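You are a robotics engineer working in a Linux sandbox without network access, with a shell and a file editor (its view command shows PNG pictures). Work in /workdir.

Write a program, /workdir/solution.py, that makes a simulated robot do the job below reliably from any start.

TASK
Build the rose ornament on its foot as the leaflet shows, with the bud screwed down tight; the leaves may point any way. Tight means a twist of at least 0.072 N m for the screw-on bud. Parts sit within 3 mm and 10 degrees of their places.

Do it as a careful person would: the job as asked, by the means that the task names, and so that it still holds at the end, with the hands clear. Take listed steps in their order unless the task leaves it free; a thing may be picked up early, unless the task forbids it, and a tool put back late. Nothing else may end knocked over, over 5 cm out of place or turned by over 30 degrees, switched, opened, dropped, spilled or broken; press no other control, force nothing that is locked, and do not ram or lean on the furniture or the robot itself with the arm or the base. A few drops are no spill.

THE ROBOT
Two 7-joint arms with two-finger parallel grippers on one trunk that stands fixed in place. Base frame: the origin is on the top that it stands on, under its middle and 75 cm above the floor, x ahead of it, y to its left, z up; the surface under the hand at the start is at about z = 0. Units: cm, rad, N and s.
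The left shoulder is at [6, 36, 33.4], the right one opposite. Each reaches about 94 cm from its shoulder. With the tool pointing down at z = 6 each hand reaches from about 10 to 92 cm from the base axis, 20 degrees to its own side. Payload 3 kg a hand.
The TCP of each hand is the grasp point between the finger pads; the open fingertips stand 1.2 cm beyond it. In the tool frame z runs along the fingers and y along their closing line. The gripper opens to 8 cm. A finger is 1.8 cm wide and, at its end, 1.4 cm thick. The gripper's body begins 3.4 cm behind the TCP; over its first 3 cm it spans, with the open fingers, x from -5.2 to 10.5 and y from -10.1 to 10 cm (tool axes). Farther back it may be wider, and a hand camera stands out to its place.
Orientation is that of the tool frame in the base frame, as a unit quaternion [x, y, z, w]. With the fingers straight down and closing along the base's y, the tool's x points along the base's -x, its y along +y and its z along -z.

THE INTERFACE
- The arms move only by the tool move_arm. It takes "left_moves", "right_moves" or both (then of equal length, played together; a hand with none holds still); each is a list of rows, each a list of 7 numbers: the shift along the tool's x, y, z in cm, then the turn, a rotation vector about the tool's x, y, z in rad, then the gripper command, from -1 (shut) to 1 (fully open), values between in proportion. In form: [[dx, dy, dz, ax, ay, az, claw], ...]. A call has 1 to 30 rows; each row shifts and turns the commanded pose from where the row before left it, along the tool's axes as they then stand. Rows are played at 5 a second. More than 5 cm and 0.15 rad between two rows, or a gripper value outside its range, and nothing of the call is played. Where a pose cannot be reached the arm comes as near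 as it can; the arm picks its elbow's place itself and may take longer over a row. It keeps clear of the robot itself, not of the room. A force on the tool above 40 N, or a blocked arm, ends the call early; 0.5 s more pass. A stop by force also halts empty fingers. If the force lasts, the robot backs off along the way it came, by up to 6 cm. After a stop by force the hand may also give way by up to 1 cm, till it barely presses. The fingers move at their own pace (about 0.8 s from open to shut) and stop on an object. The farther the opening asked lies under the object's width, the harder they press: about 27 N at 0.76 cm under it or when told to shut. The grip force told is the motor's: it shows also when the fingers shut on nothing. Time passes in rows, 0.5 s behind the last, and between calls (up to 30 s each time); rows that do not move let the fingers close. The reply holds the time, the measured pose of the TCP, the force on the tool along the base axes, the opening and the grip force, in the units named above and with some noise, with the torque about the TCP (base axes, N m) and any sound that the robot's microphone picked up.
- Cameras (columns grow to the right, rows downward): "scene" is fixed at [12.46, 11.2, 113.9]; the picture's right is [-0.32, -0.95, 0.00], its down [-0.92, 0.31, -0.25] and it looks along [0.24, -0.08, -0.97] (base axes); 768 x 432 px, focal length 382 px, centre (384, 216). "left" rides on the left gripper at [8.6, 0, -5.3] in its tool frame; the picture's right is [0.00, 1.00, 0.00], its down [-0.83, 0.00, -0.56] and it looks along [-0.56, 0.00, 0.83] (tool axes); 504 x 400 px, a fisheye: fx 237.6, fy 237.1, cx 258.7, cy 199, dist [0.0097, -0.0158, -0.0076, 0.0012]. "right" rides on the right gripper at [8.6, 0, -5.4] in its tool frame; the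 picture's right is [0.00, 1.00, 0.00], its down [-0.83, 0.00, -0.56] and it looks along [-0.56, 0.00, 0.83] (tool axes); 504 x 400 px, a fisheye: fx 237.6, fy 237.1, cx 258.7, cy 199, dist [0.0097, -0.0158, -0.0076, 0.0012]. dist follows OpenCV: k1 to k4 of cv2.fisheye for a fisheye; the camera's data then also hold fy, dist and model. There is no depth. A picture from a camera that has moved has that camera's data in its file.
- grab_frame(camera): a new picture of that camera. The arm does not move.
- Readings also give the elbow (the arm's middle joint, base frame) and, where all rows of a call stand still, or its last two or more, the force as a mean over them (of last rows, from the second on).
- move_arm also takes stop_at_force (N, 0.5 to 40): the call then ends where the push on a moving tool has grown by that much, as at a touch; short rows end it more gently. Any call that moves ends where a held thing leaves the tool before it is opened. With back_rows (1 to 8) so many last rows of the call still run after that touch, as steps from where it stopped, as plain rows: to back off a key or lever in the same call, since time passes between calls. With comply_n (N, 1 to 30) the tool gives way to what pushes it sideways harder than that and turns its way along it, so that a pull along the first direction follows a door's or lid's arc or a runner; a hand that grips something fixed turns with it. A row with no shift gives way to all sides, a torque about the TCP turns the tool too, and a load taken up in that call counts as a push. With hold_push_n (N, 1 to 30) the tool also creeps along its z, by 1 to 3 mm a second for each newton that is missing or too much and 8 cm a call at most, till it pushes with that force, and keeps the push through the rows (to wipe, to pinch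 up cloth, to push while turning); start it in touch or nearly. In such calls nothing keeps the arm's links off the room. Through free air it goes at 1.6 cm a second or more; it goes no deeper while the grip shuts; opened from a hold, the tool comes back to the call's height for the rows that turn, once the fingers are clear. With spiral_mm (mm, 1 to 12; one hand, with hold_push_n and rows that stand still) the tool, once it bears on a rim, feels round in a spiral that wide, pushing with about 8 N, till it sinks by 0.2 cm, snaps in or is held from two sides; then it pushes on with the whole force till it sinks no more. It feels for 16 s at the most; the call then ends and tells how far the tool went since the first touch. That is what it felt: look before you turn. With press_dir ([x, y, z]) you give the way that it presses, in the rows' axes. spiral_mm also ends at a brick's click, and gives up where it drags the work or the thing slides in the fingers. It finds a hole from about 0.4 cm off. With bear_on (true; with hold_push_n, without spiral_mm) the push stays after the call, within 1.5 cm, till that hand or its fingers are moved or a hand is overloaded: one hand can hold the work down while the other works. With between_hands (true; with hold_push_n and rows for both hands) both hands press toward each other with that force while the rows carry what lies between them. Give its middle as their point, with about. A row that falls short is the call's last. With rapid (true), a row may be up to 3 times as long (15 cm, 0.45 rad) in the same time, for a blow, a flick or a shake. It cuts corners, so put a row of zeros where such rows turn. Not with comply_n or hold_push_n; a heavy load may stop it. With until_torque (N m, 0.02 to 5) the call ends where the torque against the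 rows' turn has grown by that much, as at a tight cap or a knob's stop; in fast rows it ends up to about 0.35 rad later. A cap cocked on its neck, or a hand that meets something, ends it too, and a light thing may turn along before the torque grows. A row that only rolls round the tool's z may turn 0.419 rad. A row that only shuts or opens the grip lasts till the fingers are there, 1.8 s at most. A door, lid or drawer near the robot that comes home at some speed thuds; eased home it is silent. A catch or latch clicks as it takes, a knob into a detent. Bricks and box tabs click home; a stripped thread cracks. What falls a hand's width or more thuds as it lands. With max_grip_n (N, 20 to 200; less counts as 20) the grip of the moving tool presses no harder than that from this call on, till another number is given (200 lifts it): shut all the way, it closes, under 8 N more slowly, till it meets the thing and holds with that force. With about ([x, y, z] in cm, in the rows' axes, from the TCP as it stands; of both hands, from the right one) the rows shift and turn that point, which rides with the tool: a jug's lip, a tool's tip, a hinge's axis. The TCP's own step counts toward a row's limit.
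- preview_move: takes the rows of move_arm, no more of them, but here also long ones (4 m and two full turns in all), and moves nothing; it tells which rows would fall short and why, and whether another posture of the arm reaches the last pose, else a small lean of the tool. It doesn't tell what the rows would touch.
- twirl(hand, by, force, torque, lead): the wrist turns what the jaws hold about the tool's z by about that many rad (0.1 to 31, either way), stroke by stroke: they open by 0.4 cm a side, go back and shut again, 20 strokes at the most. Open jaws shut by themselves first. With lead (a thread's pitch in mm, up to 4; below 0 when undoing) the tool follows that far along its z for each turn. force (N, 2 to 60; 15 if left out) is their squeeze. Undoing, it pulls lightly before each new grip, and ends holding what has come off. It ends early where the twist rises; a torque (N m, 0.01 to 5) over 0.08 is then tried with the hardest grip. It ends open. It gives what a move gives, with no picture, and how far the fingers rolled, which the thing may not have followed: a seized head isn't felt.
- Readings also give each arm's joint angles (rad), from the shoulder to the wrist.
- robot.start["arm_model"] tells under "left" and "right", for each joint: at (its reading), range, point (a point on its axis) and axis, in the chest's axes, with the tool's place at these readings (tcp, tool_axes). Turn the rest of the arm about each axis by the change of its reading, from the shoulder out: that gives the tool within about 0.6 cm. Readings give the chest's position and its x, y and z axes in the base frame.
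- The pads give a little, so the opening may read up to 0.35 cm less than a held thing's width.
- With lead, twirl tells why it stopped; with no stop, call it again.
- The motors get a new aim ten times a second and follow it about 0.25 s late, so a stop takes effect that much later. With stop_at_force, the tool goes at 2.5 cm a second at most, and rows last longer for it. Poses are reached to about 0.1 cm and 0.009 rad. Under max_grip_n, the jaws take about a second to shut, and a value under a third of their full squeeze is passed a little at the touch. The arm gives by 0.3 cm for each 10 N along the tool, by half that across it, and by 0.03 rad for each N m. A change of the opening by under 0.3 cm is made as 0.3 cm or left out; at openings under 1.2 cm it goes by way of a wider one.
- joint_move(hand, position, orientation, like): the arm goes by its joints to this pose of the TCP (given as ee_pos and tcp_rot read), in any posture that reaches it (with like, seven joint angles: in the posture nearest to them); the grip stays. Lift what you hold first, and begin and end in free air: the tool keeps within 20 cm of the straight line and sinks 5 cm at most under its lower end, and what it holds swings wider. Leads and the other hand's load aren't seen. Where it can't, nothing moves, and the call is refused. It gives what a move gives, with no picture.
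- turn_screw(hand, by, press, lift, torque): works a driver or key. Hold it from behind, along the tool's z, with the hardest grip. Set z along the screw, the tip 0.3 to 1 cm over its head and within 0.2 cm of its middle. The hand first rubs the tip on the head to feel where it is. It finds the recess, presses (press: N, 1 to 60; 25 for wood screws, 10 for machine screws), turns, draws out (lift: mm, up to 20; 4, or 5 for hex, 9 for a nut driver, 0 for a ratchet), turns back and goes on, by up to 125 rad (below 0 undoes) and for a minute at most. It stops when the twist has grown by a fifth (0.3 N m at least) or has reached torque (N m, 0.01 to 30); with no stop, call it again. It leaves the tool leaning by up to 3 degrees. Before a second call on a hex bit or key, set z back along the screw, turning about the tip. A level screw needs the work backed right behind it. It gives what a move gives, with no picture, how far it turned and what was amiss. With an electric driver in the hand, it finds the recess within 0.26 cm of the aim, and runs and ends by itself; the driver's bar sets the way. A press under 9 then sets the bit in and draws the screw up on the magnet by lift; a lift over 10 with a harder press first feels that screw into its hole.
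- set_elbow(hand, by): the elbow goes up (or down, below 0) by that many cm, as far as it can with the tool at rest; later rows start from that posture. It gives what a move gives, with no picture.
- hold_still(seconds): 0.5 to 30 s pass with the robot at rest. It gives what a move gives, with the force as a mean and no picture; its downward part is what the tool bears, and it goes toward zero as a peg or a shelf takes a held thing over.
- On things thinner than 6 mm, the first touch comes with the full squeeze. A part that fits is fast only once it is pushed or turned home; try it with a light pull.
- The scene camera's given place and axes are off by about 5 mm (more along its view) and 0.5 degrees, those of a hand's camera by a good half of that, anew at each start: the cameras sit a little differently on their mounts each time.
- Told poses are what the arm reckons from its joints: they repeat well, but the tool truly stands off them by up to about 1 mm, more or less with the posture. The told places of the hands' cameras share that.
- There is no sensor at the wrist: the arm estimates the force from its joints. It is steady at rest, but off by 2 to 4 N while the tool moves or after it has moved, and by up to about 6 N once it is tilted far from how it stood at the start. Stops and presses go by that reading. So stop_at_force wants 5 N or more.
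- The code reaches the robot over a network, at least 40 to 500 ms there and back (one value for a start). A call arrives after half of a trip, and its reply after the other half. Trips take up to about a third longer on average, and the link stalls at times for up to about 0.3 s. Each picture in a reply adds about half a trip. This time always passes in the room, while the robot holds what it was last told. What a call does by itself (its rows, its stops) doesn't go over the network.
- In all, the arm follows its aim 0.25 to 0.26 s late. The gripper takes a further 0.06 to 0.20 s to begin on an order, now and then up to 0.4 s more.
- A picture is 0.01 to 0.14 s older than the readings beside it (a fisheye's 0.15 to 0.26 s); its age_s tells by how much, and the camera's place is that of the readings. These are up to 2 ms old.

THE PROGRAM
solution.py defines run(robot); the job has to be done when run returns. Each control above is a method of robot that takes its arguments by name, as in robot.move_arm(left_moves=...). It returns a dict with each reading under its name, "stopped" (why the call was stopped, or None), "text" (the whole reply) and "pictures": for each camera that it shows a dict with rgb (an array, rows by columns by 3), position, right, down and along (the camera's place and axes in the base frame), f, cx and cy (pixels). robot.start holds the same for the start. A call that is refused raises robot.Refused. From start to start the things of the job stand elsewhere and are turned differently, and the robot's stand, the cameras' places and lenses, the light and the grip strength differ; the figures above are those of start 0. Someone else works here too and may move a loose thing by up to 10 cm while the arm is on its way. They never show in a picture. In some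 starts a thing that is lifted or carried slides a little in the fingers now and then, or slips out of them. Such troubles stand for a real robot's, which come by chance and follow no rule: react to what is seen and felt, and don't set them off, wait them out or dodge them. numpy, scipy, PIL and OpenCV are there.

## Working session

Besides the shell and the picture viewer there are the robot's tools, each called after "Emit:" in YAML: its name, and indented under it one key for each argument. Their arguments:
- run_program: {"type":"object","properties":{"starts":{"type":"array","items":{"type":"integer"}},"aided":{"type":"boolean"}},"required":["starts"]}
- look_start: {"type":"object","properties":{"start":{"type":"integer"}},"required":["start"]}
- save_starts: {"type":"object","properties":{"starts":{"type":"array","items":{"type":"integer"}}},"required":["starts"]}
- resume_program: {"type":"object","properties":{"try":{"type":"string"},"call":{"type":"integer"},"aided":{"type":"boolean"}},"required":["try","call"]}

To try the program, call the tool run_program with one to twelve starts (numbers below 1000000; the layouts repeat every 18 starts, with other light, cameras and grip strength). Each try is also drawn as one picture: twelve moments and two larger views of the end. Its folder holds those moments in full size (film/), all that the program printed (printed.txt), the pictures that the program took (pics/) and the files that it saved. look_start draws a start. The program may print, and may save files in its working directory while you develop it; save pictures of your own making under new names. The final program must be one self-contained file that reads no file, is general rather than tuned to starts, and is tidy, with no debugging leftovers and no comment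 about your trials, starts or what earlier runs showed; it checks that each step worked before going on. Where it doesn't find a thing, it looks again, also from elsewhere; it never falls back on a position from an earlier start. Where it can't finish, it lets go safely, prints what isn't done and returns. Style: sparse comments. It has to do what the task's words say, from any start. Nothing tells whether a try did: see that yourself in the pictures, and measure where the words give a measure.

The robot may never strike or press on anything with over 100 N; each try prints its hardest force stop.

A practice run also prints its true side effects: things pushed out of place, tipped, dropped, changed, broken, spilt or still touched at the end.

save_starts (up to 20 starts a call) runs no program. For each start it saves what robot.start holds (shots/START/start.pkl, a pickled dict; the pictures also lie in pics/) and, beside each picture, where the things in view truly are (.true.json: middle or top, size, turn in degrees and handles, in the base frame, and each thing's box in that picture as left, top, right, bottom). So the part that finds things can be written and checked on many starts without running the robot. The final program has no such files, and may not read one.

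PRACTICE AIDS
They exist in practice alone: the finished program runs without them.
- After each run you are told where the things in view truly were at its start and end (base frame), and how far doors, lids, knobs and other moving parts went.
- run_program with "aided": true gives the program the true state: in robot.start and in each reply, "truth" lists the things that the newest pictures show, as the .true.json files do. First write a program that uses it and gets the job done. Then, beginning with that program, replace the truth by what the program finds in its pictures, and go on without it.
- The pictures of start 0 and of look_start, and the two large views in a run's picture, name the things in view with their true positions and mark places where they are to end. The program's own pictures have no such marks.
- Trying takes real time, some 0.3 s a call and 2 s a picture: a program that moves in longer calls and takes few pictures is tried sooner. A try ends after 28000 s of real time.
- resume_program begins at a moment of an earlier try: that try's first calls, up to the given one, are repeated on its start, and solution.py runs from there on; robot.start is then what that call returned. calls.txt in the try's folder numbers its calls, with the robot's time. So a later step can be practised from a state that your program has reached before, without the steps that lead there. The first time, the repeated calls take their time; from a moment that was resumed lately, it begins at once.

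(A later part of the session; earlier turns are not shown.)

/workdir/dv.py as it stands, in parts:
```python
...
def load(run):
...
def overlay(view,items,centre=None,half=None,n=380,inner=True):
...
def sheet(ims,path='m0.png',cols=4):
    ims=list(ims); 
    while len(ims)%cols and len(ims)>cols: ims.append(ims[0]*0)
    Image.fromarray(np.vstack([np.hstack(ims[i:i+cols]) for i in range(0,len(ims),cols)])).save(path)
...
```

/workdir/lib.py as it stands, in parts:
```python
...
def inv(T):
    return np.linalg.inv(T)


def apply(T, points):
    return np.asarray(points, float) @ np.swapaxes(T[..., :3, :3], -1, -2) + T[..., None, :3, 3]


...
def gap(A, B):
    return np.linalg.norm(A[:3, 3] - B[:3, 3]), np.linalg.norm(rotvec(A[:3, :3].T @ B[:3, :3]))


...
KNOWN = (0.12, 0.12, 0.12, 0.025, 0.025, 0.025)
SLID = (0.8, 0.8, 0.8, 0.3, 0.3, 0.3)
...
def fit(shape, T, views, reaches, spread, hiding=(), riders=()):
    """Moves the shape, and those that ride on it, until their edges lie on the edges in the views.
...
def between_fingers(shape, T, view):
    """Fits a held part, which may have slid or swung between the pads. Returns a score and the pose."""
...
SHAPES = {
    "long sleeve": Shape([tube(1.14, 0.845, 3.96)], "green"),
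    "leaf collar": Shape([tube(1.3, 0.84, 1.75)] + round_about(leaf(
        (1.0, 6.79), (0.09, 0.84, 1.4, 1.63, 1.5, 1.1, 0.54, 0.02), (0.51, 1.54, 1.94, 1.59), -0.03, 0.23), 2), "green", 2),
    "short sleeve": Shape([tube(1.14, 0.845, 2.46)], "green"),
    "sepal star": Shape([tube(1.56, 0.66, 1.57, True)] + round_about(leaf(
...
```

```bash
cd /workdir; sed -n 18,100p runs/053_start201/log.txt | cut -c1-260
```

```text
   fit#9 best_rest<inspect leaf collar v[17, 18] 0.83 moved 0.16/1.1 err [-0.03 -0.06  0.1 ] tilt 79/79
   fit#10 best_rest<inspect leaf collar v[17, 18] 0.18 moved 0.03/0.7 err [ 0.1  -0.44 -0.41] tilt 180/79
   fit#11 best_rest<inspect leaf collar v[17, 18] 0.18 moved 0.15/0.9 err [ 0.22 -0.38 -0.41] tilt 0/79
take leaf collar: left kind (1, -1, 0) sweep 0.0/0.00 lift [0.   0.   9.69] q [ 0.94  0.4  -0.    1.99 -0.07  0.93 -1.75]
   fit#12 confirm<grip leaf collar v[19] 0.80 moved 0.02/0.1 err [-0.05 -0.05  0.1 ] tilt 79/79
  call 95 move_arm play<jaws<grip<take [40.3  -8.94  1.94] F[0.5, -1.1, 1.0] M[0.01, 0.03, 0.19] w0.57  []
   fit#13 fit_ornament<foot_shift foot v[21] 0.82 moved 0.09/0.0 err [-0.04 -0.19  0.  ] tilt 0/0 dyaw 0
thread ['left', 'leaf collar']  t=212 call 104 cpu 41
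  call 106 move_arm play<line<feel<thread [24.93  3.26 19.04] F[1.0, -2.0, -0.9] M[0.11, 0.1, 0.11] w0.57 stopped in row 4 (left hand): the force on the tool changed by as much as was asked; the commanded pose now li []
  call 107 move_arm play<line<feel<thread [24.95  3.28 19.04] F[1.3, -2.8, 0.6] M[0.07, 0.15, 0.04] w0.57 stopped in row 2 (left hand): the force on the tool changed by as much as was asked; the commanded pose now li []
  call 114 move_arm play<line<feel<thread [24.71  3.4  19.08] F[2.2, -2.6, -0.1] M[0.09, -0.06, 0.02] w0.57 stopped in row 4 (left hand): the force on the tool changed by as much as was asked; the commanded pose now li []
  call 115 move_arm play<line<feel<thread [24.72  3.4  19.07] F[2.5, -2.8, -0.2] M[0.09, -0.04, 0.07] w0.57 stopped in row 2 (left hand): the force on the tool changed by as much as was asked; the commanded pose now li []
  call 122 move_arm play<line<feel<thread [24.87  3.02 19.08] F[0.5, -2.3, 1.3] M[0.0, -0.12, -0.03] w0.57 stopped in row 4 (left hand): the force on the tool changed by as much as was asked; the commanded pose now li []
  call 123 move_arm play<line<feel<thread [24.89  3.03 19.07] F[0.9, -2.0, 1.2] M[0.04, 0.03, -0.03] w0.57 stopped in row 3 (left hand): the force on the tool changed by as much as was asked; the commanded pose now li []
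  call 130 move_arm play<line<feel<thread [25.18  3.6  19.05] F[1.0, -2.1, 1.1] M[0.0, -0.02, 0.05] w0.57 stopped in row 4 (left hand): the force on the tool changed by as much as was asked; the commanded pose now li []
  call 131 move_arm play<line<feel<thread [25.08  3.55 19.05] F[0.5, -2.2, 0.3] M[0.05, -0.05, -0.01] w0.57 stopped in row 3 (left hand): the force on the tool changed by as much as was asked; the commanded pose now li []
  call 138 move_arm play<line<feel<thread [24.47  3.25 19.12] F[0.4, -1.5, -0.6] M[0.08, 0.0, -0.02] w0.55 stopped in row 4 (left hand): the force on the tool changed by as much as was asked; the commanded pose now li []
  call 139 move_arm play<line<feel<thread [24.48  3.32 19.13] F[-0.6, -3.2, 0.7] M[0.03, 0.12, -0.22] w0.57 stopped in row 3 (left hand): the force on the tool changed by as much as was asked; the commanded pose now li []
  call 146 move_arm play<line<feel<thread [25.14  2.95 19.13] F[-0.4, -0.7, 2.4] M[-0.16, -0.05, 0.0] w0.55 stopped in row 4 (left hand): the force on the tool changed by as much as was asked; the commanded pose now li []
  call 147 move_arm play<line<feel<thread [25.1   2.94 19.12] F[0.5, -1.2, 2.1] M[-0.15, -0.06, 0.1] w0.55 stopped in row 3 (left hand): the force on the tool changed by as much as was asked; the commanded pose now li []
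  call 154 move_arm play<line<feel<thread [24.64  3.71 19.15] F[0.8, -2.3, -1.0] M[0.23, 0.06, 0.06] w0.55 stopped in row 4 (left hand): the force on the tool changed by as much as was asked; the commanded pose now li []
  call 155 move_arm play<line<feel<thread [24.68  3.73 19.15] F[-0.1, -1.6, 0.8] M[0.03, 0.04, -0.03] w0.55 stopped in row 3 (left hand): the force on the tool changed by as much as was asked; the commanded pose now li []
  call 162 move_arm play<line<feel<thread [24.08  2.89 18.58] F[1.4, -1.1, 0.1] M[0.01, -0.02, 0.07] w0.55 stopped in row 6 (left hand): the force on the tool changed by as much as was asked; the commanded pose now li []
  call 163 move_arm play<line<feel<thread [24.07  2.91 18.55] F[1.5, -1.2, 1.2] M[0.06, 0.02, 0.11] w0.55 stopped in row 3 (left hand): the force on the tool changed by as much as was asked; the commanded pose now li []
  call 170 move_arm play<line<feel<thread [24.07  2.82 18.21] F[-0.4, -2.0, 8.9] M[-0.17, 0.15, 0.0] w0.65 stopped in row 5 (left hand): the force on the tool changed by as much as was asked; the commanded pose now li []
  call 171 move_arm play<line<feel<thread [24.03  2.82 18.25] F[-1.6, -3.0, 6.7] M[-0.14, 0.19, 0.0] w0.62 stopped in row 4 (left hand): the force on the tool changed by as much as was asked; the commanded pose now li []
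  call 178 move_arm play<line<feel<thread [24.23  2.74 17.71] F[-1.9, -0.7, -1.1] M[0.01, -0.02, -0.06] w0.6 stopped in row 5 (left hand): the force on the tool changed by as much as was asked; the commanded pose now li []
  call 179 move_arm play<line<feel<thread [24.16  2.68 16.91] F[-1.4, 0.6, -3.1] M[0.3, 0.27, -0.08] w0.6 stopped in row 6 (left hand): the force on the tool changed by as much as was asked; the commanded pose now li []
  call 180 move_arm play<line<feel<thread [24.2   2.69 16.92] F[-1.7, -0.4, -1.8] M[0.19, 0.19, -0.15] w0.6 stopped in row 3 (left hand): the force on the tool changed by as much as was asked; the commanded pose now li []
  call 187 move_arm play<line<feel<thread [25.3   2.57 18.2 ] F[-2.4, -1.0, 0.0] M[0.06, -0.01, -0.16] w0.6 stopped in row 3 (left hand): the force on the tool changed by as much as was asked; the commanded pose now li []
  call 194 move_arm play<line<feel<thread [25.13  2.61 18.09] F[0.3, -1.9, -0.7] M[0.03, 0.02, -0.05] w0.6 stopped in row 3 (left hand): the force on the tool changed by as much as was asked; the commanded pose now li []
  call 201 move_arm play<line<feel<thread [25.33  2.46 18.11] F[0.4, 0.0, 1.9] M[0.12, 0.05, 0.13] w0.62 stopped in row 3 (left hand): the force on the tool changed by as much as was asked; the commanded pose now li []
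  call 208 move_arm play<line<feel<thread [25.25  2.69 18.09] F[-0.9, -0.1, 1.5] M[0.02, 0.1, -0.01] w0.6 stopped in row 3 (left hand): the force on the tool changed by as much as was asked; the commanded pose now li []
  call 215 move_arm play<line<feel<thread [25.25  2.4  18.17] F[-0.6, 0.0, 0.8] M[-0.04, -0.08, -0.18] w0.6 stopped in row 3 (left hand): the force on the tool changed by as much as was asked; the commanded pose now li []
  call 222 move_arm play<line<feel<thread [25.51  2.59 18.15] F[-1.5, -2.0, -0.7] M[0.17, -0.01, -0.16] w0.6 stopped in row 3 (left hand): the force on the tool changed by as much as was asked; the commanded pose now li []
  call 229 move_arm play<line<feel<thread [25.2   2.62 18.11] F[-1.5, 0.0, -2.0] M[0.27, 0.11, -0.02] w0.6 stopped in row 3 (left hand): the force on the tool changed by as much as was asked; the commanded pose now li []
  call 236 move_arm play<line<feel<thread [25.4   2.37 18.14] F[-0.4, 0.5, -0.4] M[-0.01, 0.11, 0.07] w0.6 stopped in row 3 (left hand): the force on the tool changed by as much as was asked; the commanded pose now li []
  call 243 move_arm play<line<feel<thread [25.44  2.69 18.12] F[-0.1, -1.2, -1.4] M[0.1, 0.05, -0.26] w0.6 stopped in row 3 (left hand): the force on the tool changed by as much as was asked; the commanded pose now li []
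  call 250 move_arm play<line<feel<thread [25.27  2.51 18.14] F[0.7, -1.4, 0.1] M[-0.01, 0.01, -0.24] w0.6 stopped in row 3 (left hand): the force on the tool changed by as much as was asked; the commanded pose now li []
  call 257 move_arm play<line<feel<thread [25.57  2.45 18.11] F[-0.5, 0.3, -0.4] M[-0.03, -0.11, -0.08] w0.62 stopped in row 3 (left hand): the force on the tool changed by as much as was asked; the commanded pose now li []
  call 264 move_arm play<line<feel<thread [25.29  2.66 18.04] F[1.0, 0.2, 1.9] M[-0.04, -0.06, -0.06] w0.62 stopped in row 3 (left hand): the force on the tool changed by as much as was asked; the commanded pose now li []
  call 271 move_arm play<line<feel<thread [25.4   2.24 18.17] F[0.5, -1.5, 0.5] M[0.0, -0.07, -0.17] w0.62 stopped in row 3 (left hand): the force on the tool changed by as much as was asked; the commanded pose now li []
  call 278 move_arm play<line<feel<thread [25.53  2.57 18.05] F[-0.2, 0.8, 1.7] M[-0.05, -0.16, -0.02] w0.62 stopped in row 2 (left hand): the force on the tool changed by as much as was asked; the commanded pose now li []
  call 285 move_arm play<line<feel<thread [25.27  2.52 18.03] F[1.6, -0.1, -0.7] M[0.08, 0.02, -0.08] w0.62 stopped in row 3 (left hand): the force on the tool changed by as much as was asked; the commanded pose now li []
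  call 292 move_arm play<line<feel<thread [25.48  2.37 18.07] F[-0.2, 0.6, -0.2] M[0.05, 0.15, -0.17] w0.62 stopped in row 2 (left hand): the force on the tool changed by as much as was asked; the commanded pose now li []
  call 299 move_arm play<line<feel<thread [25.3   2.63 18.  ] F[0.6, 0.3, -1.7] M[0.18, 0.0, -0.08] w0.62 stopped in row 3 (left hand): the force on the tool changed by as much as was asked; the commanded pose now li []
  call 306 move_arm play<line<feel<thread [24.96  2.23 18.05] F[-0.4, -0.9, -1.7] M[0.05, -0.13, -0.23] w0.62 stopped in row 2 (left hand): the force on the tool changed by as much as was asked; the commanded pose now li []
  call 313 move_arm play<line<feel<thread [25.34  2.41 18.02] F[0.2, -0.5, -2.1] M[0.09, 0.07, -0.05] w0.62 stopped in row 3 (left hand): the force on the tool changed by as much as was asked; the commanded pose now li []
  call 320 move_arm play<line<feel<thread [25.04  2.45 18.  ] F[2.0, 1.5, 0.8] M[-0.05, -0.18, 0.09] w0.62 stopped in row 3 (left hand): the force on the tool changed by as much as was asked; the commanded pose now li []
  call 327 move_arm play<line<feel<thread [25.23  2.1  18.03] F[-0.2, 0.0, 1.0] M[-0.1, -0.16, -0.23] w0.62 stopped in row 3 (left hand): the force on the tool changed by as much as was asked; the commanded pose now li []
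  call 334 move_arm play<line<feel<thread [25.25  2.54 17.96] F[-0.4, -1.8, 0.1] M[-0.02, -0.07, -0.42] w0.62 stopped in row 3 (left hand): the force on the tool changed by as much as was asked; the commanded pose now li []
  call 341 move_arm play<line<feel<thread [24.94  2.26 18.01] F[0.3, -0.2, 0.5] M[-0.13, -0.05, -0.18] w0.62 stopped in row 3 (left hand): the force on the tool changed by as much as was asked; the commanded pose now li []
  call 348 move_arm play<line<feel<thread [25.36  2.19 18.04] F[1.0, -0.9, 1.0] M[-0.02, -0.17, -0.3] w0.62 stopped in row 3 (left hand): the force on the tool changed by as much as was asked; the commanded pose now li []
  call 355 move_arm play<line<feel<thread [25.16  2.57 17.97] F[0.9, -1.0, -0.7] M[0.05, 0.01, -0.23] w0.62 stopped in row 3 (left hand): the force on the tool changed by as much as was asked; the commanded pose now li []
  call 362 move_arm play<line<feel<thread [25.04  2.1  18.06] F[0.4, 0.1, -0.7] M[0.1, 0.05, -0.21] w0.62 stopped in row 3 (left hand): the force on the tool changed by as much as was asked; the commanded pose now li []
  call 369 move_arm play<line<feel<thread [25.37  2.41 17.88] F[-0.9, 1.1, -1.2] M[0.16, -0.08, -0.04] w0.62 stopped in row 3 (left hand): the force on the tool changed by as much as was asked; the commanded pose now li []
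  call 376 move_arm play<line<feel<thread [24.86  2.44 17.22] F[0.3, -0.1, -0.5] M[0.13, 0.0, -0.23] w0.62 stopped in row 6 (left hand): the force on the tool changed by as much as was asked; the commanded pose now li []
  call 377 move_arm play<line<feel<thread [24.9   2.4  17.22] F[0.6, -0.3, -2.6] M[0.16, 0.03, -0.21] w0.62 stopped in row 2 (left hand): the force on the tool changed by as much as was asked; the commanded pose now li []
  call 384 move_arm play<line<feel<thread [25.3   2.06 17.94] F[-0.1, -0.4, -0.7] M[0.01, -0.05, -0.2] w0.62 stopped in row 3 (left hand): the force on the tool changed by as much as was asked; the commanded pose now li []
  call 385 move_arm play<line<feel<thread [25.31  2.05 17.92] F[-0.2, -0.7, -2.2] M[0.02, -0.05, -0.24] w0.62 stopped in row 2 (left hand): the force on the tool changed by as much as was asked; the commanded pose now li []
  call 392 move_arm play<line<feel<thread [25.25  2.59 17.77] F[-0.8, -0.6, 0.2] M[-0.03, -0.17, -0.04] w0.62 stopped in row 4 (left hand): the force on the tool changed by as much as was asked; the commanded pose now li []
  call 393 move_arm play<line<feel<thread [25.26  2.58 17.78] F[-1.4, 0.3, 0.4] M[-0.03, -0.16, -0.04] w0.62 stopped in row 2 (left hand): the force on the tool changed by as much as was asked; the commanded pose now li []
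  call 400 move_arm play<line<feel<thread [25.06  2.1  17.94] F[0.1, 1.1, -0.7] M[0.06, -0.03, -0.07] w0.62 stopped in row 3 (left hand): the force on the tool changed by as much as was asked; the commanded pose now li []
  call 407 move_arm play<line<feel<thread [25.51  2.15 18.  ] F[-0.2, 1.5, 0.1] M[-0.02, 0.0, -0.03] w0.6 stopped in row 3 (left hand): the force on the tool changed by as much as was asked; the commanded pose now li []
  call 414 move_arm play<line<feel<thread [25.04  2.53 17.06] F[-0.6, -0.5, -1.1] M[0.09, -0.03, -0.34] w0.6 stopped in row 6 (left hand): the force on the tool changed by as much as was asked; the commanded pose now li []
on_stem ['leaf collar']  t=555 call 417 cpu 61
   fit#14 fit_ornament<foot_shift foot v[106] 0.32 moved 0.14/0.0 err [-1.91 -0.21  0.  ] tilt 0/0 dyaw 15
   fit#15 on_stem<locate leaf collar v[106] 0.02 moved 0.02/2.9 err [ 7.99 -4.61  6.81] tilt 0/0
   fit#16 on_stem<locate leaf collar v[106] 0.01 moved 0.32/0.8 err [ 7.99 -4.61  7.11] tilt 0/0
   fit#17 on_stem<locate leaf collar v[106] 0.04 moved 0.05/0.8 err [ 7.99 -4.62  6.84] tilt 0/0
   fit#18 on_stem<locate leaf collar v[106] 0.07 moved 0.18/11.5 err [ 7.99 -4.62  6.97] tilt 0/0
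   fit#19 on_stem<locate leaf collar v[106] 0.08 moved 0.45/3.1 err [ 7.99 -4.61  7.24] tilt 0/0
   fit#20 on_stem<locate leaf collar v[106] 0.07 moved 0.60/0.8 err [ 7.99 -4.61  7.39] tilt 0/0
   fit#21 on_stem<locate leaf collar v[106] 0.06 moved 0.50/3.2 err [ 7.99 -4.61  7.29] tilt 0/0
   fit#22 on_stem<locate leaf collar v[106] 0.08 moved 0.35/7.5 err [ 7.99 -4.61  7.14] tilt 0/0
   fit#23 on_stem<locate leaf collar v[106] 0.23 moved 0.07/6.1 err [ 8.   -4.61  6.86] tilt 0/0
   fit#24 fit_ornament<foot_shift foot v[107] 0.32 moved 1.39/0.0 err [-1.47  0.97  0.  ] tilt 0/0 dyaw 15
   fit#25 on_stem<locate leaf collar v[106, 107] 0.02 moved 0.04/2.8 err [ 7.99 -4.61  6.82] tilt 0/0
   fit#26 on_stem<locate leaf collar v[106, 107] 0.02 moved 0.19/2.8 err [ 7.99 -4.62  6.98] tilt 0/0
   fit#27 on_stem<locate leaf collar v[106, 107] 0.03 moved 0.29/1.2 err [ 7.99 -4.62  6.49] tilt 0/0
   fit#28 on_stem<locate leaf collar v[106, 107] 0.14 moved 0.03/10.2 err [ 7.98 -4.61  6.81] tilt 0/0
   fit#29 on_stem<locate leaf collar v[106, 107] 0.13 moved 0.14/9.1 err [ 7.99 -4.62  6.65] tilt 0/0
   fit#30 on_stem<locate leaf collar v[106, 107] 0.05 moved 0.64/0.1 err [ 7.99 -4.61  7.43] tilt 0/0
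```

```bash
cd /workdir; cat t98.py; grep -n "YAW" runs/053_start203/log.txt | cut -c1-220; cat ed.py; grep -n "KNOWN\|RESTING\|FLAT\|SLIDING\|THREADED" lib.py | head -30
```

```text
import sys
from dv import *
for run in sys.argv[1:]:
    V,F=load(run); t=Table.__new__(Table); t.built={}
    ids=[i for i,d in enumerate(V) if d['who'].startswith('tighten')]
    foot=[T for who,n,T,i,sc in F if n=='foot' and 'foot_shift' in who and max(i)<ids[0]][-1]
    t.foot=pose(rot(yaw_of(foot)*Z),foot[:3,3]*[1,1,0]); best={}
    for who,name,T,i,sc in F:
        if who.startswith('on_stem') and max(i)<ids[0] and sc>0.6: t.built[name]=at_height(pose(rot((wrap(yaw_of(T)-yaw_of(t.foot),FIFTH)*0 if name!='leaf collar' else yaw_of(T)-yaw_of(t.foot))*Z)),SEAT[name])
    out=[]
    for i in ids:
        v=V[i]['view']; tr=V[i]['truth']
        T,sc=max((t.fit_ornament(U,[v],(7,4,3,2),FLAT) for U in t.turnings(t.foot,12)),key=second)
        t.foot=pose(rot(yaw_of(T)*Z),T[:3,3]*[1,1,0])
        e=(T[:3,3]-tr['foot']['centre'])*[1,1,0]; o=apply(inv(v.tool),np.array([tr['bud']['centre']]))[0]
        out.append('%+.1f,%+.1f/%+.0f/%.2f(%+.1f)'%(*(e@v.tool[:3,:3])[:2],wrap(math.degrees(yaw_of(T))-18-tr['large cup']['yaw'],72),sc,o[0]))
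    print(run[-3:],' '.join(out))
137:  YAW 7.4 true foot 9.0 cup 9.0 rel 51.0 scores [0.68 0.68 0.67 0.67 0.67 0.56 0.51 0.51 0.48 0.47 0.47 0.46] cpu 2.8
139:  YAW 7.2 true foot 9.0 cup 8.0 rel 37.0 scores [0.66 0.65 0.65 0.65 0.65 0.57 0.5  0.49 0.48 0.48 0.47 0.45] cpu 2.9
141:  YAW 7.0 true foot 8.0 cup 8.0 rel 24.0 scores [0.64 0.64 0.63 0.63 0.61 0.54 0.47 0.47 0.46 0.46 0.44 0.43] cpu 2.9
143:  YAW 5.8 true foot 8.0 cup 7.0 rel 11.0 scores [0.67 0.66 0.66 0.65 0.64 0.52 0.51 0.48 0.48 0.47 0.47 0.45] cpu 2.7
145:  YAW 4.7 true foot 7.0 cup 6.0 rel 358.0 scores [0.69 0.68 0.68 0.67 0.63 0.54 0.52 0.5  0.5  0.5  0.49 0.47] cpu 2.5
147:  YAW 3.2 true foot 6.0 cup 4.0 rel 345.0 scores [0.66 0.65 0.65 0.63 0.55 0.53 0.52 0.5  0.49 0.49 0.48 0.47] cpu 2.5
149:  YAW 0.6 true foot 3.0 cup 2.0 rel 335.0 scores [0.66 0.66 0.65 0.63 0.59 0.54 0.53 0.52 0.51 0.51 0.51 0.48] cpu 2.6
151:  YAW 16.9 true foot -2.0 cup -3.0 rel 326.0 scores [0.53 0.52 0.52 0.5  0.5  0.49 0.49 0.48 0.47 0.47 0.47 0.45] cpu 2.6
153:  YAW 17.0 true foot -10.0 cup -12.0 rel 321.0 scores [0.51 0.51 0.51 0.5  0.5  0.5  0.5  0.49 0.48 0.47 0.46 0.42] cpu 2.6
155:  YAW -9.9 true foot -15.0 cup -16.0 rel 312.0 scores [0.53 0.5  0.5  0.5  0.5  0.5  0.5  0.5  0.49 0.49 0.48 0.43] cpu 2.7
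def sub(path, old, new, count=1):
    s=open(path).read()
    assert s.count(old)>=1, (path, old)
    open(path,'w').write(s.replace(old,new,count))
def between(path, a, b, new):
    s=open(path).read(); i=s.index(a); j=s.index(b,i) if b else len(s)
    open(path,'w').write(s[:i]+new+s[j:])
727:FLAT = (4, 4, 0.02, 0.008, 0.008, 1.2)
729:RESTING = (0.3, 0.3, 0.04, 0.01, 0.01, 0.1)
730:KNOWN = (0.12, 0.12, 0.12, 0.025, 0.025, 0.025)
732:THREADED = (0.1, 0.1, 1, 0.03, 0.03, 0.4)
733:SLIDING = (4, 4, 0.004, 0.001, 0.001, 0.001)
832:    flat = max((judged(levelled(shape, T, floor), FLAT, 0) for floor in (0, BOARD)), key=first)
843:    fits = [judged(KNOWN, [5]), judged(SLID, [5]), judged(SLID, [14, 9, 6])]
845:        fits += [judged(KNOWN, [4], swing=swing) for swing in np.linspace(-0.33, 0.33, 12)]
846:        fits += [judged(KNOWN, [4], x, z) for x, z in itertools.product(np.linspace(-0.6, 0.6, 5), repeat=2)]
1362:    def fit_ornament(self, T, views, reaches, spread=SLIDING, hiding=()):
1374:        fits = [self.fit_ornament(T, [view], (7, 4, 3, 2), FLAT) for T in self.turnings(self.foot, 12)]
1394:            T, score = max((self.fit_ornament(U, views, (6, 3, 2), FLAT) for U in self.turnings(T)), key=second)
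1471:            T = fit(SHAPES[name], end_for_end(T), views, (5, 3, 2, 2), RESTING, hiding)[0]
1481:        U, score = fit(SHAPES[name], T, [view], (8, 5, 3, 2, 2), RESTING, hiding)
1509:                T, score = max((fit(shape, T, views, (8, 5, 3, 2, 2), THREADED, self.ornament()) for T in starts), key=second)
```

```bash
cd /workdir; cat t90.py; cat t92.py; sed -n 1,18p runs/053_start201/log.txt | cut -c1-200; python3 t90.py 053_start201 'leaf collar' 20 21 22 23 24 25 26 27 28 29 30 31 32 33 34 35 36 37 38 39 40 41 42 43 44
```

```text
import sys
from dv import *
V,F=load(sys.argv[1]); name=sys.argv[2]
for i in map(int,sys.argv[3:]):
    d=V[i]; t=d['truth'][name]; v=d['view']
    print(i,d['who'],'tool',v.tool[:3,3],'z',v.tool[:3,2],'y',v.tool[:3,1],'truth',t['centre'],t['tilt'],t['yaw'],'in tool',apply(inv(v.tool),np.array([t['centre']],float))[0], 'foot',d['truth']['foot']['centre'])
import sys
from dv import *
V,F=load(sys.argv[1])
sheet([cv2.resize(V[int(i)]['view'].rgb,(504,400)) for i in sys.argv[2:]],cols=3)
recover []  t=3 call 2 cpu 1
survey []  t=4 call 3 cpu 1
   fit#0 fit_ornament<find_foot foot v[1, 0, 4, 5] 0.85 moved 0.22/0.0 err [-0.09 -0.15 -0.  ] tilt 0/0 dyaw 5
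   fit#1 fit_ornament<measure_foot foot v[8, 9, 10] 0.85 moved 0.14/0.0 err [-0.01 -0.03 -0.  ] tilt 0/0 dyaw 5
   fit#2 fit_ornament<measure_foot foot v[8, 9, 10] 0.86 moved 0.02/0.0 err [ 0.   -0.04 -0.  ] tilt 0/0 dyaw -0
add ['long sleeve']  t=0 call 43 cpu 26
   fit#3 best_rest<inspect long sleeve v[11, 12] 0.87 moved 0.07/1.3 err [ 0.   -0.04 -0.02] tilt 0/0
   fit#4 best_rest<inspect long sleeve v[11, 12] 0.21 moved 0.82/19.8 err [-0.15  0.89 -0.86] tilt 90/0
take long sleeve: left kind (3.0, 38) sweep 0.0/0.00 lift [ 0.   0.  10.1] q [ 0.53 -0.1   0.    2.67 -0.49  1.14 -0.43]
   fit#5 confirm<grip long sleeve v[13] 0.70 moved 0.07/0.0 err [ 0.05 -0.1  -0.02] tilt 0/0
  call 64 move_arm play<jaws<grip<take [35.67 28.71  3.86] F[0.5, -3.8, -0.4] M[0.25, 0.04, -0.01] w2.23  []
   fit#6 fit_ornament<foot_shift foot v[15] 0.86 moved 0.23/0.0 err [-0.08 -0.25 -0.  ] tilt 0/0 dyaw -0
thread ['left', 'long sleeve']  t=149 call 72 cpu 35
on_stem ['long sleeve']  t=164 call 77 cpu 35
   fit#7 fit_ornament<foot_shift foot v[16] 0.81 moved 0.10/0.0 err [-0.12 -0.11  0.  ] tilt 0/0 dyaw 0
   fit#8 on_stem<locate long sleeve v[16] 0.82 moved 0.08/1.1 err [-0.03 -0.09 -0.1 ] tilt 0/0
add ['leaf collar']  t=0 call 81 cpu 36
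   fit#9 best_rest<inspect leaf collar v[17, 18] 0.83 moved 0.16/1.1 err [-0.03 -0.06  0.1 ] tilt 79/79
20 in_hand<take<add tool [40.26 -8.88 13.1 ] z [-0.06  0.18 -0.98] y [ 0.39 -0.9  -0.19] truth [36.2, -10.8, 12.6] 79 19.0 in tool [-4.49  0.25  0.4 ] foot [21.9, 1.0, 8.7]
21 sight<put_on<add tool [27.12  0.04 23.05] z [-0.57  0.82 -0.  ] y [ 0.05  0.03 -1.  ] truth [23.3, -2.2, 22.5] 2 35.0 in tool [-4.44  0.3   0.35] foot [21.9, 1.0, 8.7]
22 in_hand<thread<put_on tool [24.95  3.27 19.04] z [-0.55  0.84  0.01] y [ 0.04  0.03 -1.  ] truth [21.0, 1.2, 18.5] 2 34.0 in tool [-4.46  0.32  0.42] foot [21.9, 1.0, 8.7]
23 in_hand<thread<put_on tool [24.95  3.28 19.47] z [-0.55  0.84  0.01] y [ 0.04  0.03 -1.  ] truth [21.0, 1.2, 18.9] 2 34.0 in tool [-4.47  0.33  0.41] foot [21.9, 1.0, 8.7]
24 in_hand<thread<put_on tool [24.72  3.4  19.07] z [-0.56  0.83  0.01] y [ 0.04  0.03 -1.  ] truth [20.8, 1.2, 18.5] 2 35.0 in tool [-4.5   0.33  0.39] foot [21.9, 1.0, 8.7]
25 in_hand<thread<put_on tool [24.71  3.41 19.48] z [-0.56  0.83  0.  ] y [ 0.04  0.04 -1.  ] truth [20.8, 1.2, 18.9] 2 35.0 in tool [-4.5   0.33  0.38] foot [21.9, 1.0, 8.7]
26 in_hand<thread<put_on tool [24.89  3.03 19.07] z [-0.57  0.82  0.01] y [ 0.04  0.04 -1.  ] truth [21.0, 0.8, 18.5] 2 35.0 in tool [-4.49  0.33  0.39] foot [21.9, 1.0, 8.7]
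27 in_hand<thread<put_on tool [24.8   3.   19.47] z [-0.57  0.82  0.  ] y [ 0.04  0.04 -1.  ] truth [20.9, 0.8, 18.9] 2 35.0 in tool [-4.48  0.32  0.42] foot [21.9, 1.0, 8.7]
28 in_hand<thread<put_on tool [25.11  3.56 19.07] z [-0.55  0.84  0.01] y [ 0.04  0.04 -1.  ] truth [21.2, 1.4, 18.5] 2 34.0 in tool [-4.48  0.32  0.34] foot [21.9, 1.0, 8.7]
29 in_hand<thread<put_on tool [25.14  3.59 19.49] z [-0.55  0.84  0.01] y [ 0.04  0.04 -1.  ] truth [21.2, 1.4, 18.9] 2 34.0 in tool [-4.52  0.34  0.33] foot [21.9, 1.0, 8.7]
30 in_hand<thread<put_on tool [24.48  3.32 19.13] z [-0.55  0.84  0.01] y [ 0.05  0.04 -1.  ] truth [20.5, 1.2, 18.5] 2 34.0 in tool [-4.52  0.35  0.41] foot [21.9, 1.0, 8.7]
31 in_hand<thread<put_on tool [24.44  3.3  19.44] z [-0.55  0.84  0.01] y [ 0.05  0.05 -1.  ] truth [20.5, 1.2, 18.8] 2 34.0 in tool [-4.48  0.34  0.4 ] foot [21.9, 1.0, 8.7]
32 in_hand<thread<put_on tool [25.1   2.94 19.13] z [-0.58  0.81  0.01] y [ 0.06  0.05 -1.  ] truth [21.3, 0.6, 18.5] 1 36.0 in tool [-4.49  0.31  0.3 ] foot [21.9, 1.0, 8.7]
33 in_hand<thread<put_on tool [25.09  2.97 19.45] z [-0.58  0.81  0.01] y [ 0.06  0.05 -1.  ] truth [21.2, 0.7, 18.7] 1 36.0 in tool [-4.53  0.42  0.41] foot [21.9, 1.0, 8.7]
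34 in_hand<thread<put_on tool [24.69  3.72 19.17] z [-0.58  0.81  0.  ] y [ 0.06  0.04 -1.  ] truth [20.8, 1.4, 18.5] 1 36.0 in tool [-4.55  0.34  0.38] foot [21.9, 1.0, 8.7]
35 in_hand<thread<put_on tool [24.63  3.73 19.42] z [-0.58  0.81  0.  ] y [ 0.06  0.04 -1.  ] truth [20.8, 1.4, 18.7] 1 36.0 in tool [-4.51  0.38  0.34] foot [21.9, 1.0, 8.7]
36 in_hand<thread<put_on tool [24.06  2.91 18.57] z [-0.58  0.81  0.  ] y [ 0.06  0.04 -1.  ] truth [20.2, 0.6, 17.9] 1 36.0 in tool [-4.52  0.34  0.36] foot [21.9, 1.0, 8.7]
37 in_hand<thread<put_on tool [24.03  2.89 18.79] z [-0.58  0.81 -0.  ] y [ 0.06  0.04 -1.  ] truth [20.2, 0.6, 18.1] 1 36.0 in tool [-4.49  0.35  0.36] foot [21.9, 1.0, 8.7]
38 in_hand<thread<put_on tool [24.05  2.86 18.24] z [-0.6   0.8  -0.01] y [ 0.05  0.02 -1.  ] truth [20.2, 0.7, 17.9] 5 35.0 in tool [-4.39  0.1   0.58] foot [21.9, 1.0, 8.7]
39 in_hand<thread<put_on tool [24.08  2.89 18.36] z [-0.6   0.8  -0.01] y [ 0.06  0.03 -1.  ] truth [20.2, 0.7, 17.9] 3 35.0 in tool [-4.44  0.17  0.58] foot [21.9, 1.0, 8.7]
40 in_hand<thread<put_on tool [24.2   2.69 16.92] z [-0.59  0.8  -0.01] y [ 0.06  0.03 -1.  ] truth [20.2, 1.0, 16.5] 4 29.0 in tool [-4.24  0.12  1.03] foot [22.0, 0.9, 8.8]
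41 in_hand<thread<put_on tool [24.29  2.67 18.05] z [-0.6   0.8  -0.01] y [ 0.06  0.03 -1.  ] truth [20.3, 1.0, 17.6] 4 29.0 in tool [-4.22  0.14  1.04] foot [21.9, 0.9, 8.7]
42 in_hand<thread<put_on tool [25.3   2.56 18.18] z [-0.67  0.74 -0.02] y [ 0.11  0.08 -0.99] truth [21.5, 0.6, 17.5] 1 34.0 in tool [-4.18  0.1   1.12] foot [22.6, 0.8, 9.1]
43 in_hand<thread<put_on tool [25.35  2.55 18.48] z [-0.67  0.74 -0.02] y [ 0.12  0.08 -0.99] truth [21.5, 0.6, 17.8] 1 34.0 in tool [-4.21  0.08  1.16] foot [22.6, 0.8, 9.1]
44 in_hand<thread<put_on tool [25.2   2.57 18.12] z [-0.69  0.72 -0.02] y [ 0.11  0.08 -0.99] truth [21.4, 0.6, 17.5] 2 35.0 in tool [-4.15  0.04  1.23] foot [22.6, 0.8, 9.0]
```

```bash
cd /workdir; python3 t92.py 053_start201 21 22 26 36 40 42; tail -1 runs/053_start201/log.txt | cut -c1-700; sed -n '/^def leaf/,/^def wall/p;/^def between_fingers/,/^def mount_from/p' lib.py; sed -n '/^def cup_shape/,/^def lying_ways/p' lib.py
```

```text
END t=1630 cpu 232 {'foot': ([23.1, 0.6, 8.7], -120.0, 0, 0.0), 'long sleeve': ([23.2, 0.6, 4.8], 108.0, 0, 2.8), 'leaf collar': ([23.1, 0.6, 7.8], 87.0, 0, 6.8), 'short sleeve': ([23.1, 0.7, 9.8], 87.0, 0, 8.6), 'sepal star': ([23.2, 1.0, 11.9], 167.0, 0, 11.1), 'large cup': ([22.9, 0.6, 15.0], 94.0, 0, 12.7), 'medium cup': ([23.2, 0.5, 16.1], 20.0, 0, 13.9), 'small cup': ([23.1, 0.6, 17.1], 92.0, 0, 15.1), 'bud': ([23.1, 0.6, 19.4], -89.0, 0, 16.3)}
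def leaf(reach, widths, heights, sag, thickness):
    """A leaf along x, as a flat tube round its midrib."""
    across = np.array([0, 0.6, 1, 1, 0.6, 0, -0.6, -1, -1, -0.6, 0])
    lower = np.array([0, 0, 0, 1, 1, 1, 1, 1, 0, 0, 0])
    x = np.linspace(*reach, len(widths))[:, None]
    y = np.array(widths)[:, None] * across
    z = np.polyval(np.polyfit(np.linspace(*reach, len(heights)), heights, len(heights) - 1), x)
    return np.stack(np.broadcast_arrays(x, y, z - sag * y * y - thickness * lower), -1)[:, ::-1]


def wall(curve, t):
def between_fingers(shape, T, view):
    """Fits a held part, which may have slid or swung between the pads. Returns a score and the pose."""
    def judged(spread, reaches, x=0, z=0, swing=0):
        start = view.tool @ pose(rot(swing * Y), (x, 0, z)) @ inv(view.tool) @ T
        U, score = fit(shape, start, [view], (*reaches, 3, 2, 2), spread)
        return score - 0.04 * (spread is SLID) - np.dot(gap(T, U), (0.04, 0.3)), U

    fits = [judged(KNOWN, [5]), judged(SLID, [5]), judged(SLID, [14, 9, 6])]
    if max(map(first, fits)) < 0.76:
        fits += [judged(KNOWN, [4], swing=swing) for swing in np.linspace(-0.33, 0.33, 12)]
        fits += [judged(KNOWN, [4], x, z) for x, z in itertools.product(np.linspace(-0.6, 0.6, 5), repeat=2)]
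    if max(map(first, fits)) < 0.7:
        fits += [judged(SLID, [9, 5], *slip) for slip in itertools.product(
            (0, -0.6, 0.6, -1.2, 1.2), (0, -0.8, 0.8, -1.6, 1.6), (0, -0.2, 0.2))]
    return max(fits, key=first)


def mount_from_pads(views):
def cup_shape(curve, phase):
    petals = round_about(petal(curve, (0.97, 0.895, 0.79, 0.7), 0.0, 0.145, 0.24), 5, phase)
    return Shape([tube(1.47, 0.665, 1.19, True)] + petals, "pink", 5)


# The parts in the leaflet's order, each with the height at which its underside belongs.
SEAT = {"long sleeve": 2.8, "leaf collar": 6.8, "short sleeve": 8.6, "sepal star": 11.1,
        "large cup": 12.7, "medium cup": 13.87, "small cup": 15.05, "bud": 16.27}
# Where the stem's five flats end, where the bud stands before it is screwed on, and where the stem ends.
SHOULDER, STUD, STEM_TOP = 15.63, 17.0, 17.5
WALLS = {"large cup": (1.1, 0.15, 5.17, -0.18, 4.52, 2.96, 5.99, 4.47),
         "medium cup": (1.1, 0.15, 4.04, 0.04, 3.19, 2.66, 4.44, 4.36),
         "small cup": (1.1, 0.15, 2.85, -0.04, 2.31, 2.28, 2.94, 4.05)}
SHAPES = {
    "long sleeve": Shape([tube(1.14, 0.845, 3.96)], "green"),
    "leaf collar": Shape([tube(1.3, 0.84, 1.75)] + round_about(leaf(
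        (1.0, 6.79), (0.09, 0.84, 1.4, 1.63, 1.5, 1.1, 0.54, 0.02), (0.51, 1.54, 1.94, 1.59), -0.03, 0.23), 2), "green", 2),
    "short sleeve": Shape([tube(1.14, 0.845, 2.46)], "green"),
    "sepal star": Shape([tube(1.56, 0.66, 1.57, True)] + round_about(leaf(
        (1.45, 3.95), (0.12, 0.62, 0.84, 0.75, 0.41, 0.02), (1.05, 1.28, 1.15), -0.05, 0.26), 5, FIFTH / 2), "green", 5),
    "large cup": cup_shape(WALLS["large cup"], 0),
    "medium cup": cup_shape(WALLS["medium cup"], FIFTH / 2),
    "small cup": cup_shape(WALLS["small cup"], 0),
    "bud": Shape([lathe([(0, 1), (0.43, 1), (0.43, 0), (1.22, 0), (1.5, 0.59), (1.55, 1.2), (1.6, 2.2), (1.62, 3.4),
                         (1.56, 4.7), (1.31, 6.04), (1.1, 6.04), (1.1, 4), (0.72, 4), (0.72, 6.3), (0.48, 6.3), (0.48, 4),
                         (0, 4)], 30)], "crimson"),
    "foot": Shape([lathe([(5.56, 0), (5.56, 0.55), (5.34, 1.46), (4.64, 1.86), (2.5, 1.9), (0, 2)], 40)], "white"),
    "stem": Shape([lathe([(0.635, 2.8), (0.635, SHOULDER), (0, SHOULDER)], 5, 0.635),
                   lathe([(0.63, SHOULDER), (0.35, 16.44), (0.35, 17.44), (0, 17.44)], 12)], None, 5),
}


CELL = 0.4


def lying_ways(name):
```

View /workdir/m0.png

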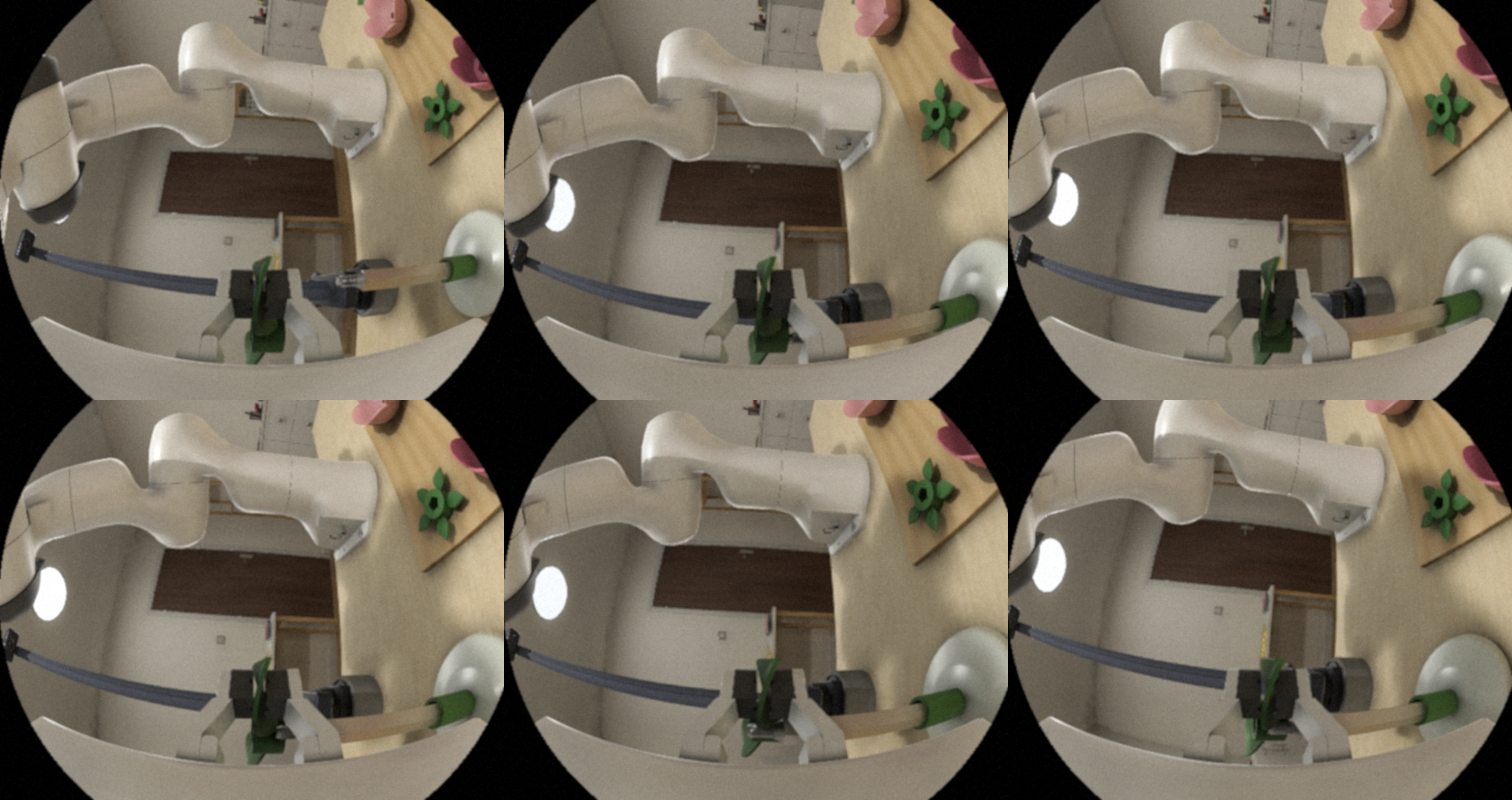

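```bash
cd /workdir; cat dv.py | head -40; sed -n '/^def blade_pinches/,/^def sepal_pairs/p' lib.py; sed -n '/^FLAT/,/^def levelled/p' lib.py
```

```text
import pickle,sys,glob
from lib import *
from PIL import Image
np.set_printoptions(precision=2, suppress=True, linewidth=200)
def load(run):
    run=sorted(glob.glob('runs/*%s'%run))[-1]
    V,F=pickle.load(open(run+'/dev.pkl','rb'))
    for d in V:
        v=View.__new__(View); v.__dict__.update(d['view']); v.smooth=cv2.GaussianBlur(v.rgb.astype(np.float32),(0,0),0.6); v._masks={}; d['view']=v
    if hasattr(V[0]['view'],'told'):
        for h in HANDS:
            vs=[d['view'] for d in V if d['hand']==h]; c=inv(vs[0].tool)@vs[0].told
            for v in vs: v.T=pose(v.told[:3,:3],(v.tool@c)[:3,3])
            m=mount_from_pads(vs[:4])
            for v in vs: v.T=v.T@m
    return V,F
def overlay(view,items,centre=None,half=None,n=380,inner=True):
    if centre is None:
        M=np.array([[-n/400,0,n/2+n/400*252],[0,-n/400,n]]); k=1
    else:
        c=view.project(centre); h=half/np.linalg.norm(centre-view.eye)*view.focal[0]*1.05
        k=n/(2*h); M=np.array([[-k,0,n/2+k*c[0]],[0,-k,n/2+k*c[1]]])
    im=cv2.warpAffine(view.rgb,M,(n,n),flags=cv2.INTER_CUBIC)
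    for sh,T in items:
        idx,px,nr,out,con,w=sh.edges(view,T,inner,[i for i in items if i[0] is not sh])
        for p,o in zip(px@M[:,:2].T+M[:,2],out):
            cv2.circle(im,(int(p[0]*16),int(p[1]*16)),12,(255,255,0) if o else (0,255,255),-1,cv2.LINE_AA,4)
    return im
def sheet(ims,path='m0.png',cols=4):
    ims=list(ims); 
    while len(ims)%cols and len(ims)>cols: ims.append(ims[0]*0)
    Image.fromarray(np.vstack([np.hstack(ims[i:i+cols]) for i in range(0,len(ims),cols)])).save(path)
if __name__=='__main__':
    V,F=load(sys.argv[1]); ims=[]
    for a in sys.argv[2:]:
        if a[0]=='v': ims.append(overlay(V[int(a[1:])]['view'],[])); continue
        who,name,T,ids,sc=F[int(a)]
        sh=SHAPES[name]
        for i in ids:
            if i<0: continue
def blade_pinches():
    """Grasps from the edge on one of the collar's leaves."""
    grasps = []
    for edge, side, turn, swing in itertools.product((1, -1), (1, -1), (0, math.pi), (0, 50)):
        z = heading(edge * (90 + swing) * DEG)
        tool = pose(frame(z, side * np.array([-0.06, 0, 1])), (4.4, 0, 1.76) - 0.3 * z * [0, 1, 0])
        grasps.append(Grasp((edge, side, swing), pose(rot(turn * Z)) @ tool, 2.2, 0.25, 1 + swing / 50))
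    return grasps


def sepal_pairs():
FLAT = (4, 4, 0.02, 0.008, 0.008, 1.2)
LOOSE = (4, 4, 4, 1.2, 1.2, 1.2)
RESTING = (0.3, 0.3, 0.04, 0.01, 0.01, 0.1)
KNOWN = (0.12, 0.12, 0.12, 0.025, 0.025, 0.025)
SLID = (0.8, 0.8, 0.8, 0.3, 0.3, 0.3)
THREADED = (0.1, 0.1, 1, 0.03, 0.03, 0.4)
SLIDING = (4, 4, 0.004, 0.001, 0.001, 0.001)


def find_edges(view, colour, pixels, normals, contrast, reach):
    """Where along each normal the picture has the edge, and how sure that is."""
    step = 0.5 if reach < 6 else 1.0
    pad = int(2 / step)
    offsets = np.arange(-int(reach / step) - pad, int(reach / step) + pad + 1) * step
    places = pixels[:, None] + offsets[:, None] * normals[:, None]
    side = normals[:, None, ::-1] * [0.8, -0.8]
    profile = sum(sample(view.smooth, places + k * side) for k in (-1, 0, 1)) / 3
    slope = np.linalg.norm(profile[:, 2:] - profile[:, :-2], axis=-1)[:, pad - 1:len(offsets) - pad - 1] / (2 * step)
    level = np.linalg.norm(profile, axis=-1)[:, pad:-pad] + 60
    strength = slope / (slope + 0.04 * level)
    if colour is not None:
        inside = sample(view.mask(colour), places)
        change = np.clip(inside[:, :-2 * pad] - inside[:, 2 * pad:], 0, 1)
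        strength *= 0.7 + contrast[:, None] * (change - 0.7)
    offsets = offsets[pad:-pad]
    peak = np.zeros(slope.shape, bool)
    peak[:, 1:-1] = (slope[:, 1:-1] >= slope[:, :-2]) & (slope[:, 1:-1] > slope[:, 2:])
    best = (strength * peak * np.exp(-(offsets / reach) ** 2)).argmax(1).clip(1, len(offsets) - 2)
    rows = np.arange(len(best))
    a, b, c = (slope[rows, best + k] for k in (-1, 0, 1))
    shift = np.clip(0.5 * (a - c) / np.minimum(a - 2 * b + c, -1e-6), -1, 1)
    return offsets[best] + step * shift, ramp((strength * peak)[rows, best], 0.08, 0.45)


def nudged(T, about, by):
    """T shifted by by[:3] and turned by by[3:] about a point of the body."""
    centre = apply(T, [about])[0]
    turn = rot(by[3:])
    return pose(turn @ T[:3, :3], centre + by[:3] + turn @ (T[:3, 3] - centre))


def fit(shape, T, views, reaches, spread, hiding=(), riders=()):
    """Moves the shape, and those that ride on it, until their edges lie on the edges in the views.

    Several views may each be off by a little. Returns the pose and the share of the outline that matched."""
    moved, score = np.zeros(6 + 2 * len(views)), 0.0
    stiffness = np.diag(16 / np.square([*spread, *[0.1 if len(views) > 1 else 1e-3] * 2 * len(views)]))
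    for reach in reaches:
        centre = apply(T, [shape.middle])[0]
        bodies = [(shape, T)] + [(rider, T @ offset) for rider, offset in riders]
        terms = []
        for (k, view), (body, U) in itertools.product(enumerate(views), bodies):
            before = [both for both in bodies if both[0] is not body] + list(hiding)
            index, pixels, normals, due, contrast, weight = body.edges(view, U, reach <= 3, before)
            if len(index) < 4:
                continue
            offset, sure = find_edges(view, body.colour, pixels, normals, contrast, reach)
            points = apply(U, body.marks[index])
            d = np.stack([np.einsum("ij,ij->i", view.project(points + 0.01 * e) - pixels, normals) / 0.01
                          for e in (X, Y, Z)], 1)
            slip = np.kron(np.eye(len(views))[k], d @ view.T[:3, :2])
            terms.append((np.concatenate([d, np.cross(points - centre, d), slip], 1), offset, weight * sure, weight * due))
        if not terms:
            score = 0.0
            continue
        J, e, w, n = (np.concatenate(column) for column in zip(*terms))
        by = np.zeros_like(moved)
        for scale in (0.6, 0.3, 0.2):
            W = J.T * (w / (1 + ((e - J @ by) / max(0.5, scale * reach)) ** 2))
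            by = np.linalg.solve(W @ J + stiffness, W @ e - stiffness @ moved)
        moved[:6] += by[:6]
        T = nudged(T, shape.middle, by[:6])
        slack = np.maximum(1.3, 0.07 * np.linalg.norm(J[:, :3], axis=1))
        good = (w > 0) * np.exp(-((e - J @ by) / slack) ** 2)
        score = float(n @ good / (n.sum() + 2))
    return T, score


def colour_match(shape, T, views, hiding=()):
    """How much more of the shape's colour the views show just within its outline than just without."""
    steps, weights = [[0]], [[2]]
    for view in views:
        _, pixels, normals, _, contrast, weight = shape.edges(view, T, False, hiding)
        inside, outside = (sample(view.mask(shape.colour), pixels + k * normals) for k in (-2, 3))
        steps.append(np.clip(inside - outside, 0, 1))
        weights.append(weight * contrast)
    return float(np.average(np.concatenate(steps), weights=np.concatenate(weights)))


def levelled(shape, T, floor, steep=0.7):
```

```bash
cd /workdir; export OMP_NUM_THREADS=1; cat > t100.py <<'E'
from dv import *
V,F=load('053_start201'); sh=SHAPES['leaf collar']
T0=F[12][2]
# tool at grip: same orientation as view 19, position from the log
tool=V[19]['view'].tool.copy(); tool[:3,3]=[40.3,-8.94,1.94]
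G=inv(T0)@tool; print('start hub in tool',apply(inv(G),[sh.middle])[0])
ims=[]
for i in (20,21,22,23,24):
    v=V[i]['view']; T=v.tool@inv(G)
    for nm,sp,re in (('K',KNOWN,[5]),('S',SLID,[5]),('S',SLID,[14,9,6])):
        U,sc=fit(sh,T,[v],(*re,3,2,2),sp); print('   ',nm,'%.2f'%sc,apply(inv(v.tool)@U,[sh.middle])[0],np.array(gap(T,U)))
    s,U=between_fingers(sh,T,v)
    if i<22: ims+= [overlay(v,[(sh,T)],apply(v.tool,[[-2,0,0]])[0],5),overlay(v,[(sh,U)],apply(v.tool,[[-2,0,0]])[0],5)]
    G=inv(U)@v.tool
    print(i,'%.2f'%s,apply(inv(G),[sh.middle])[0],'truth',apply(inv(v.tool),np.array([V[i]['truth']['leaf collar']['centre']],float))[0])
sheet(ims)
E
python3 t100.py
```

```text
start hub in tool [-4.47  0.42  0.31]
    K 0.65 [-4.47  0.41  0.31] [0.01 0.  ]
    S 0.77 [-4.49  0.29  0.29] [0.14 0.02]
    S 0.76 [-4.48  0.29  0.29] [0.13 0.02]
20 0.73 [-3.86  0.42 -0.28] truth [-4.49  0.25  0.4 ]
    K 0.70 [-3.86  0.39 -0.29] [0.02 0.  ]
    S 0.70 [-3.88  0.28 -0.08] [0.25 0.03]
    S 0.72 [-3.89  0.28 -0.08] [0.26 0.03]
21 0.73 [-3.86  0.39 -0.41] truth [-4.44  0.3   0.35]
    K 0.74 [-3.86  0.39 -0.4 ] [0.01 0.  ]
    S 0.73 [-3.86  0.28 -0.29] [0.18 0.04]
    S 0.70 [-3.76  0.28 -0.22] [0.25 0.06]
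22 0.74 [-3.86  0.39 -0.4 ] truth [-4.46  0.32  0.42]
    K 0.76 [-3.86  0.38 -0.41] [0.01 0.  ]
    S 0.74 [-3.86  0.28 -0.3 ] [0.16 0.03]
    S 0.68 [-3.83  0.27 -0.16] [0.28 0.05]
23 0.76 [-3.86  0.38 -0.41] truth [-4.47  0.33  0.41]
    K 0.75 [-3.86  0.38 -0.42] [0.01 0.  ]
    S 0.71 [-3.79  0.3  -0.45] [0.1  0.02]
    S 0.71 [-3.85  0.29 -0.14] [0.29 0.05]
24 0.75 [-3.86  0.38 -0.42] truth [-4.5   0.33  0.39]
```

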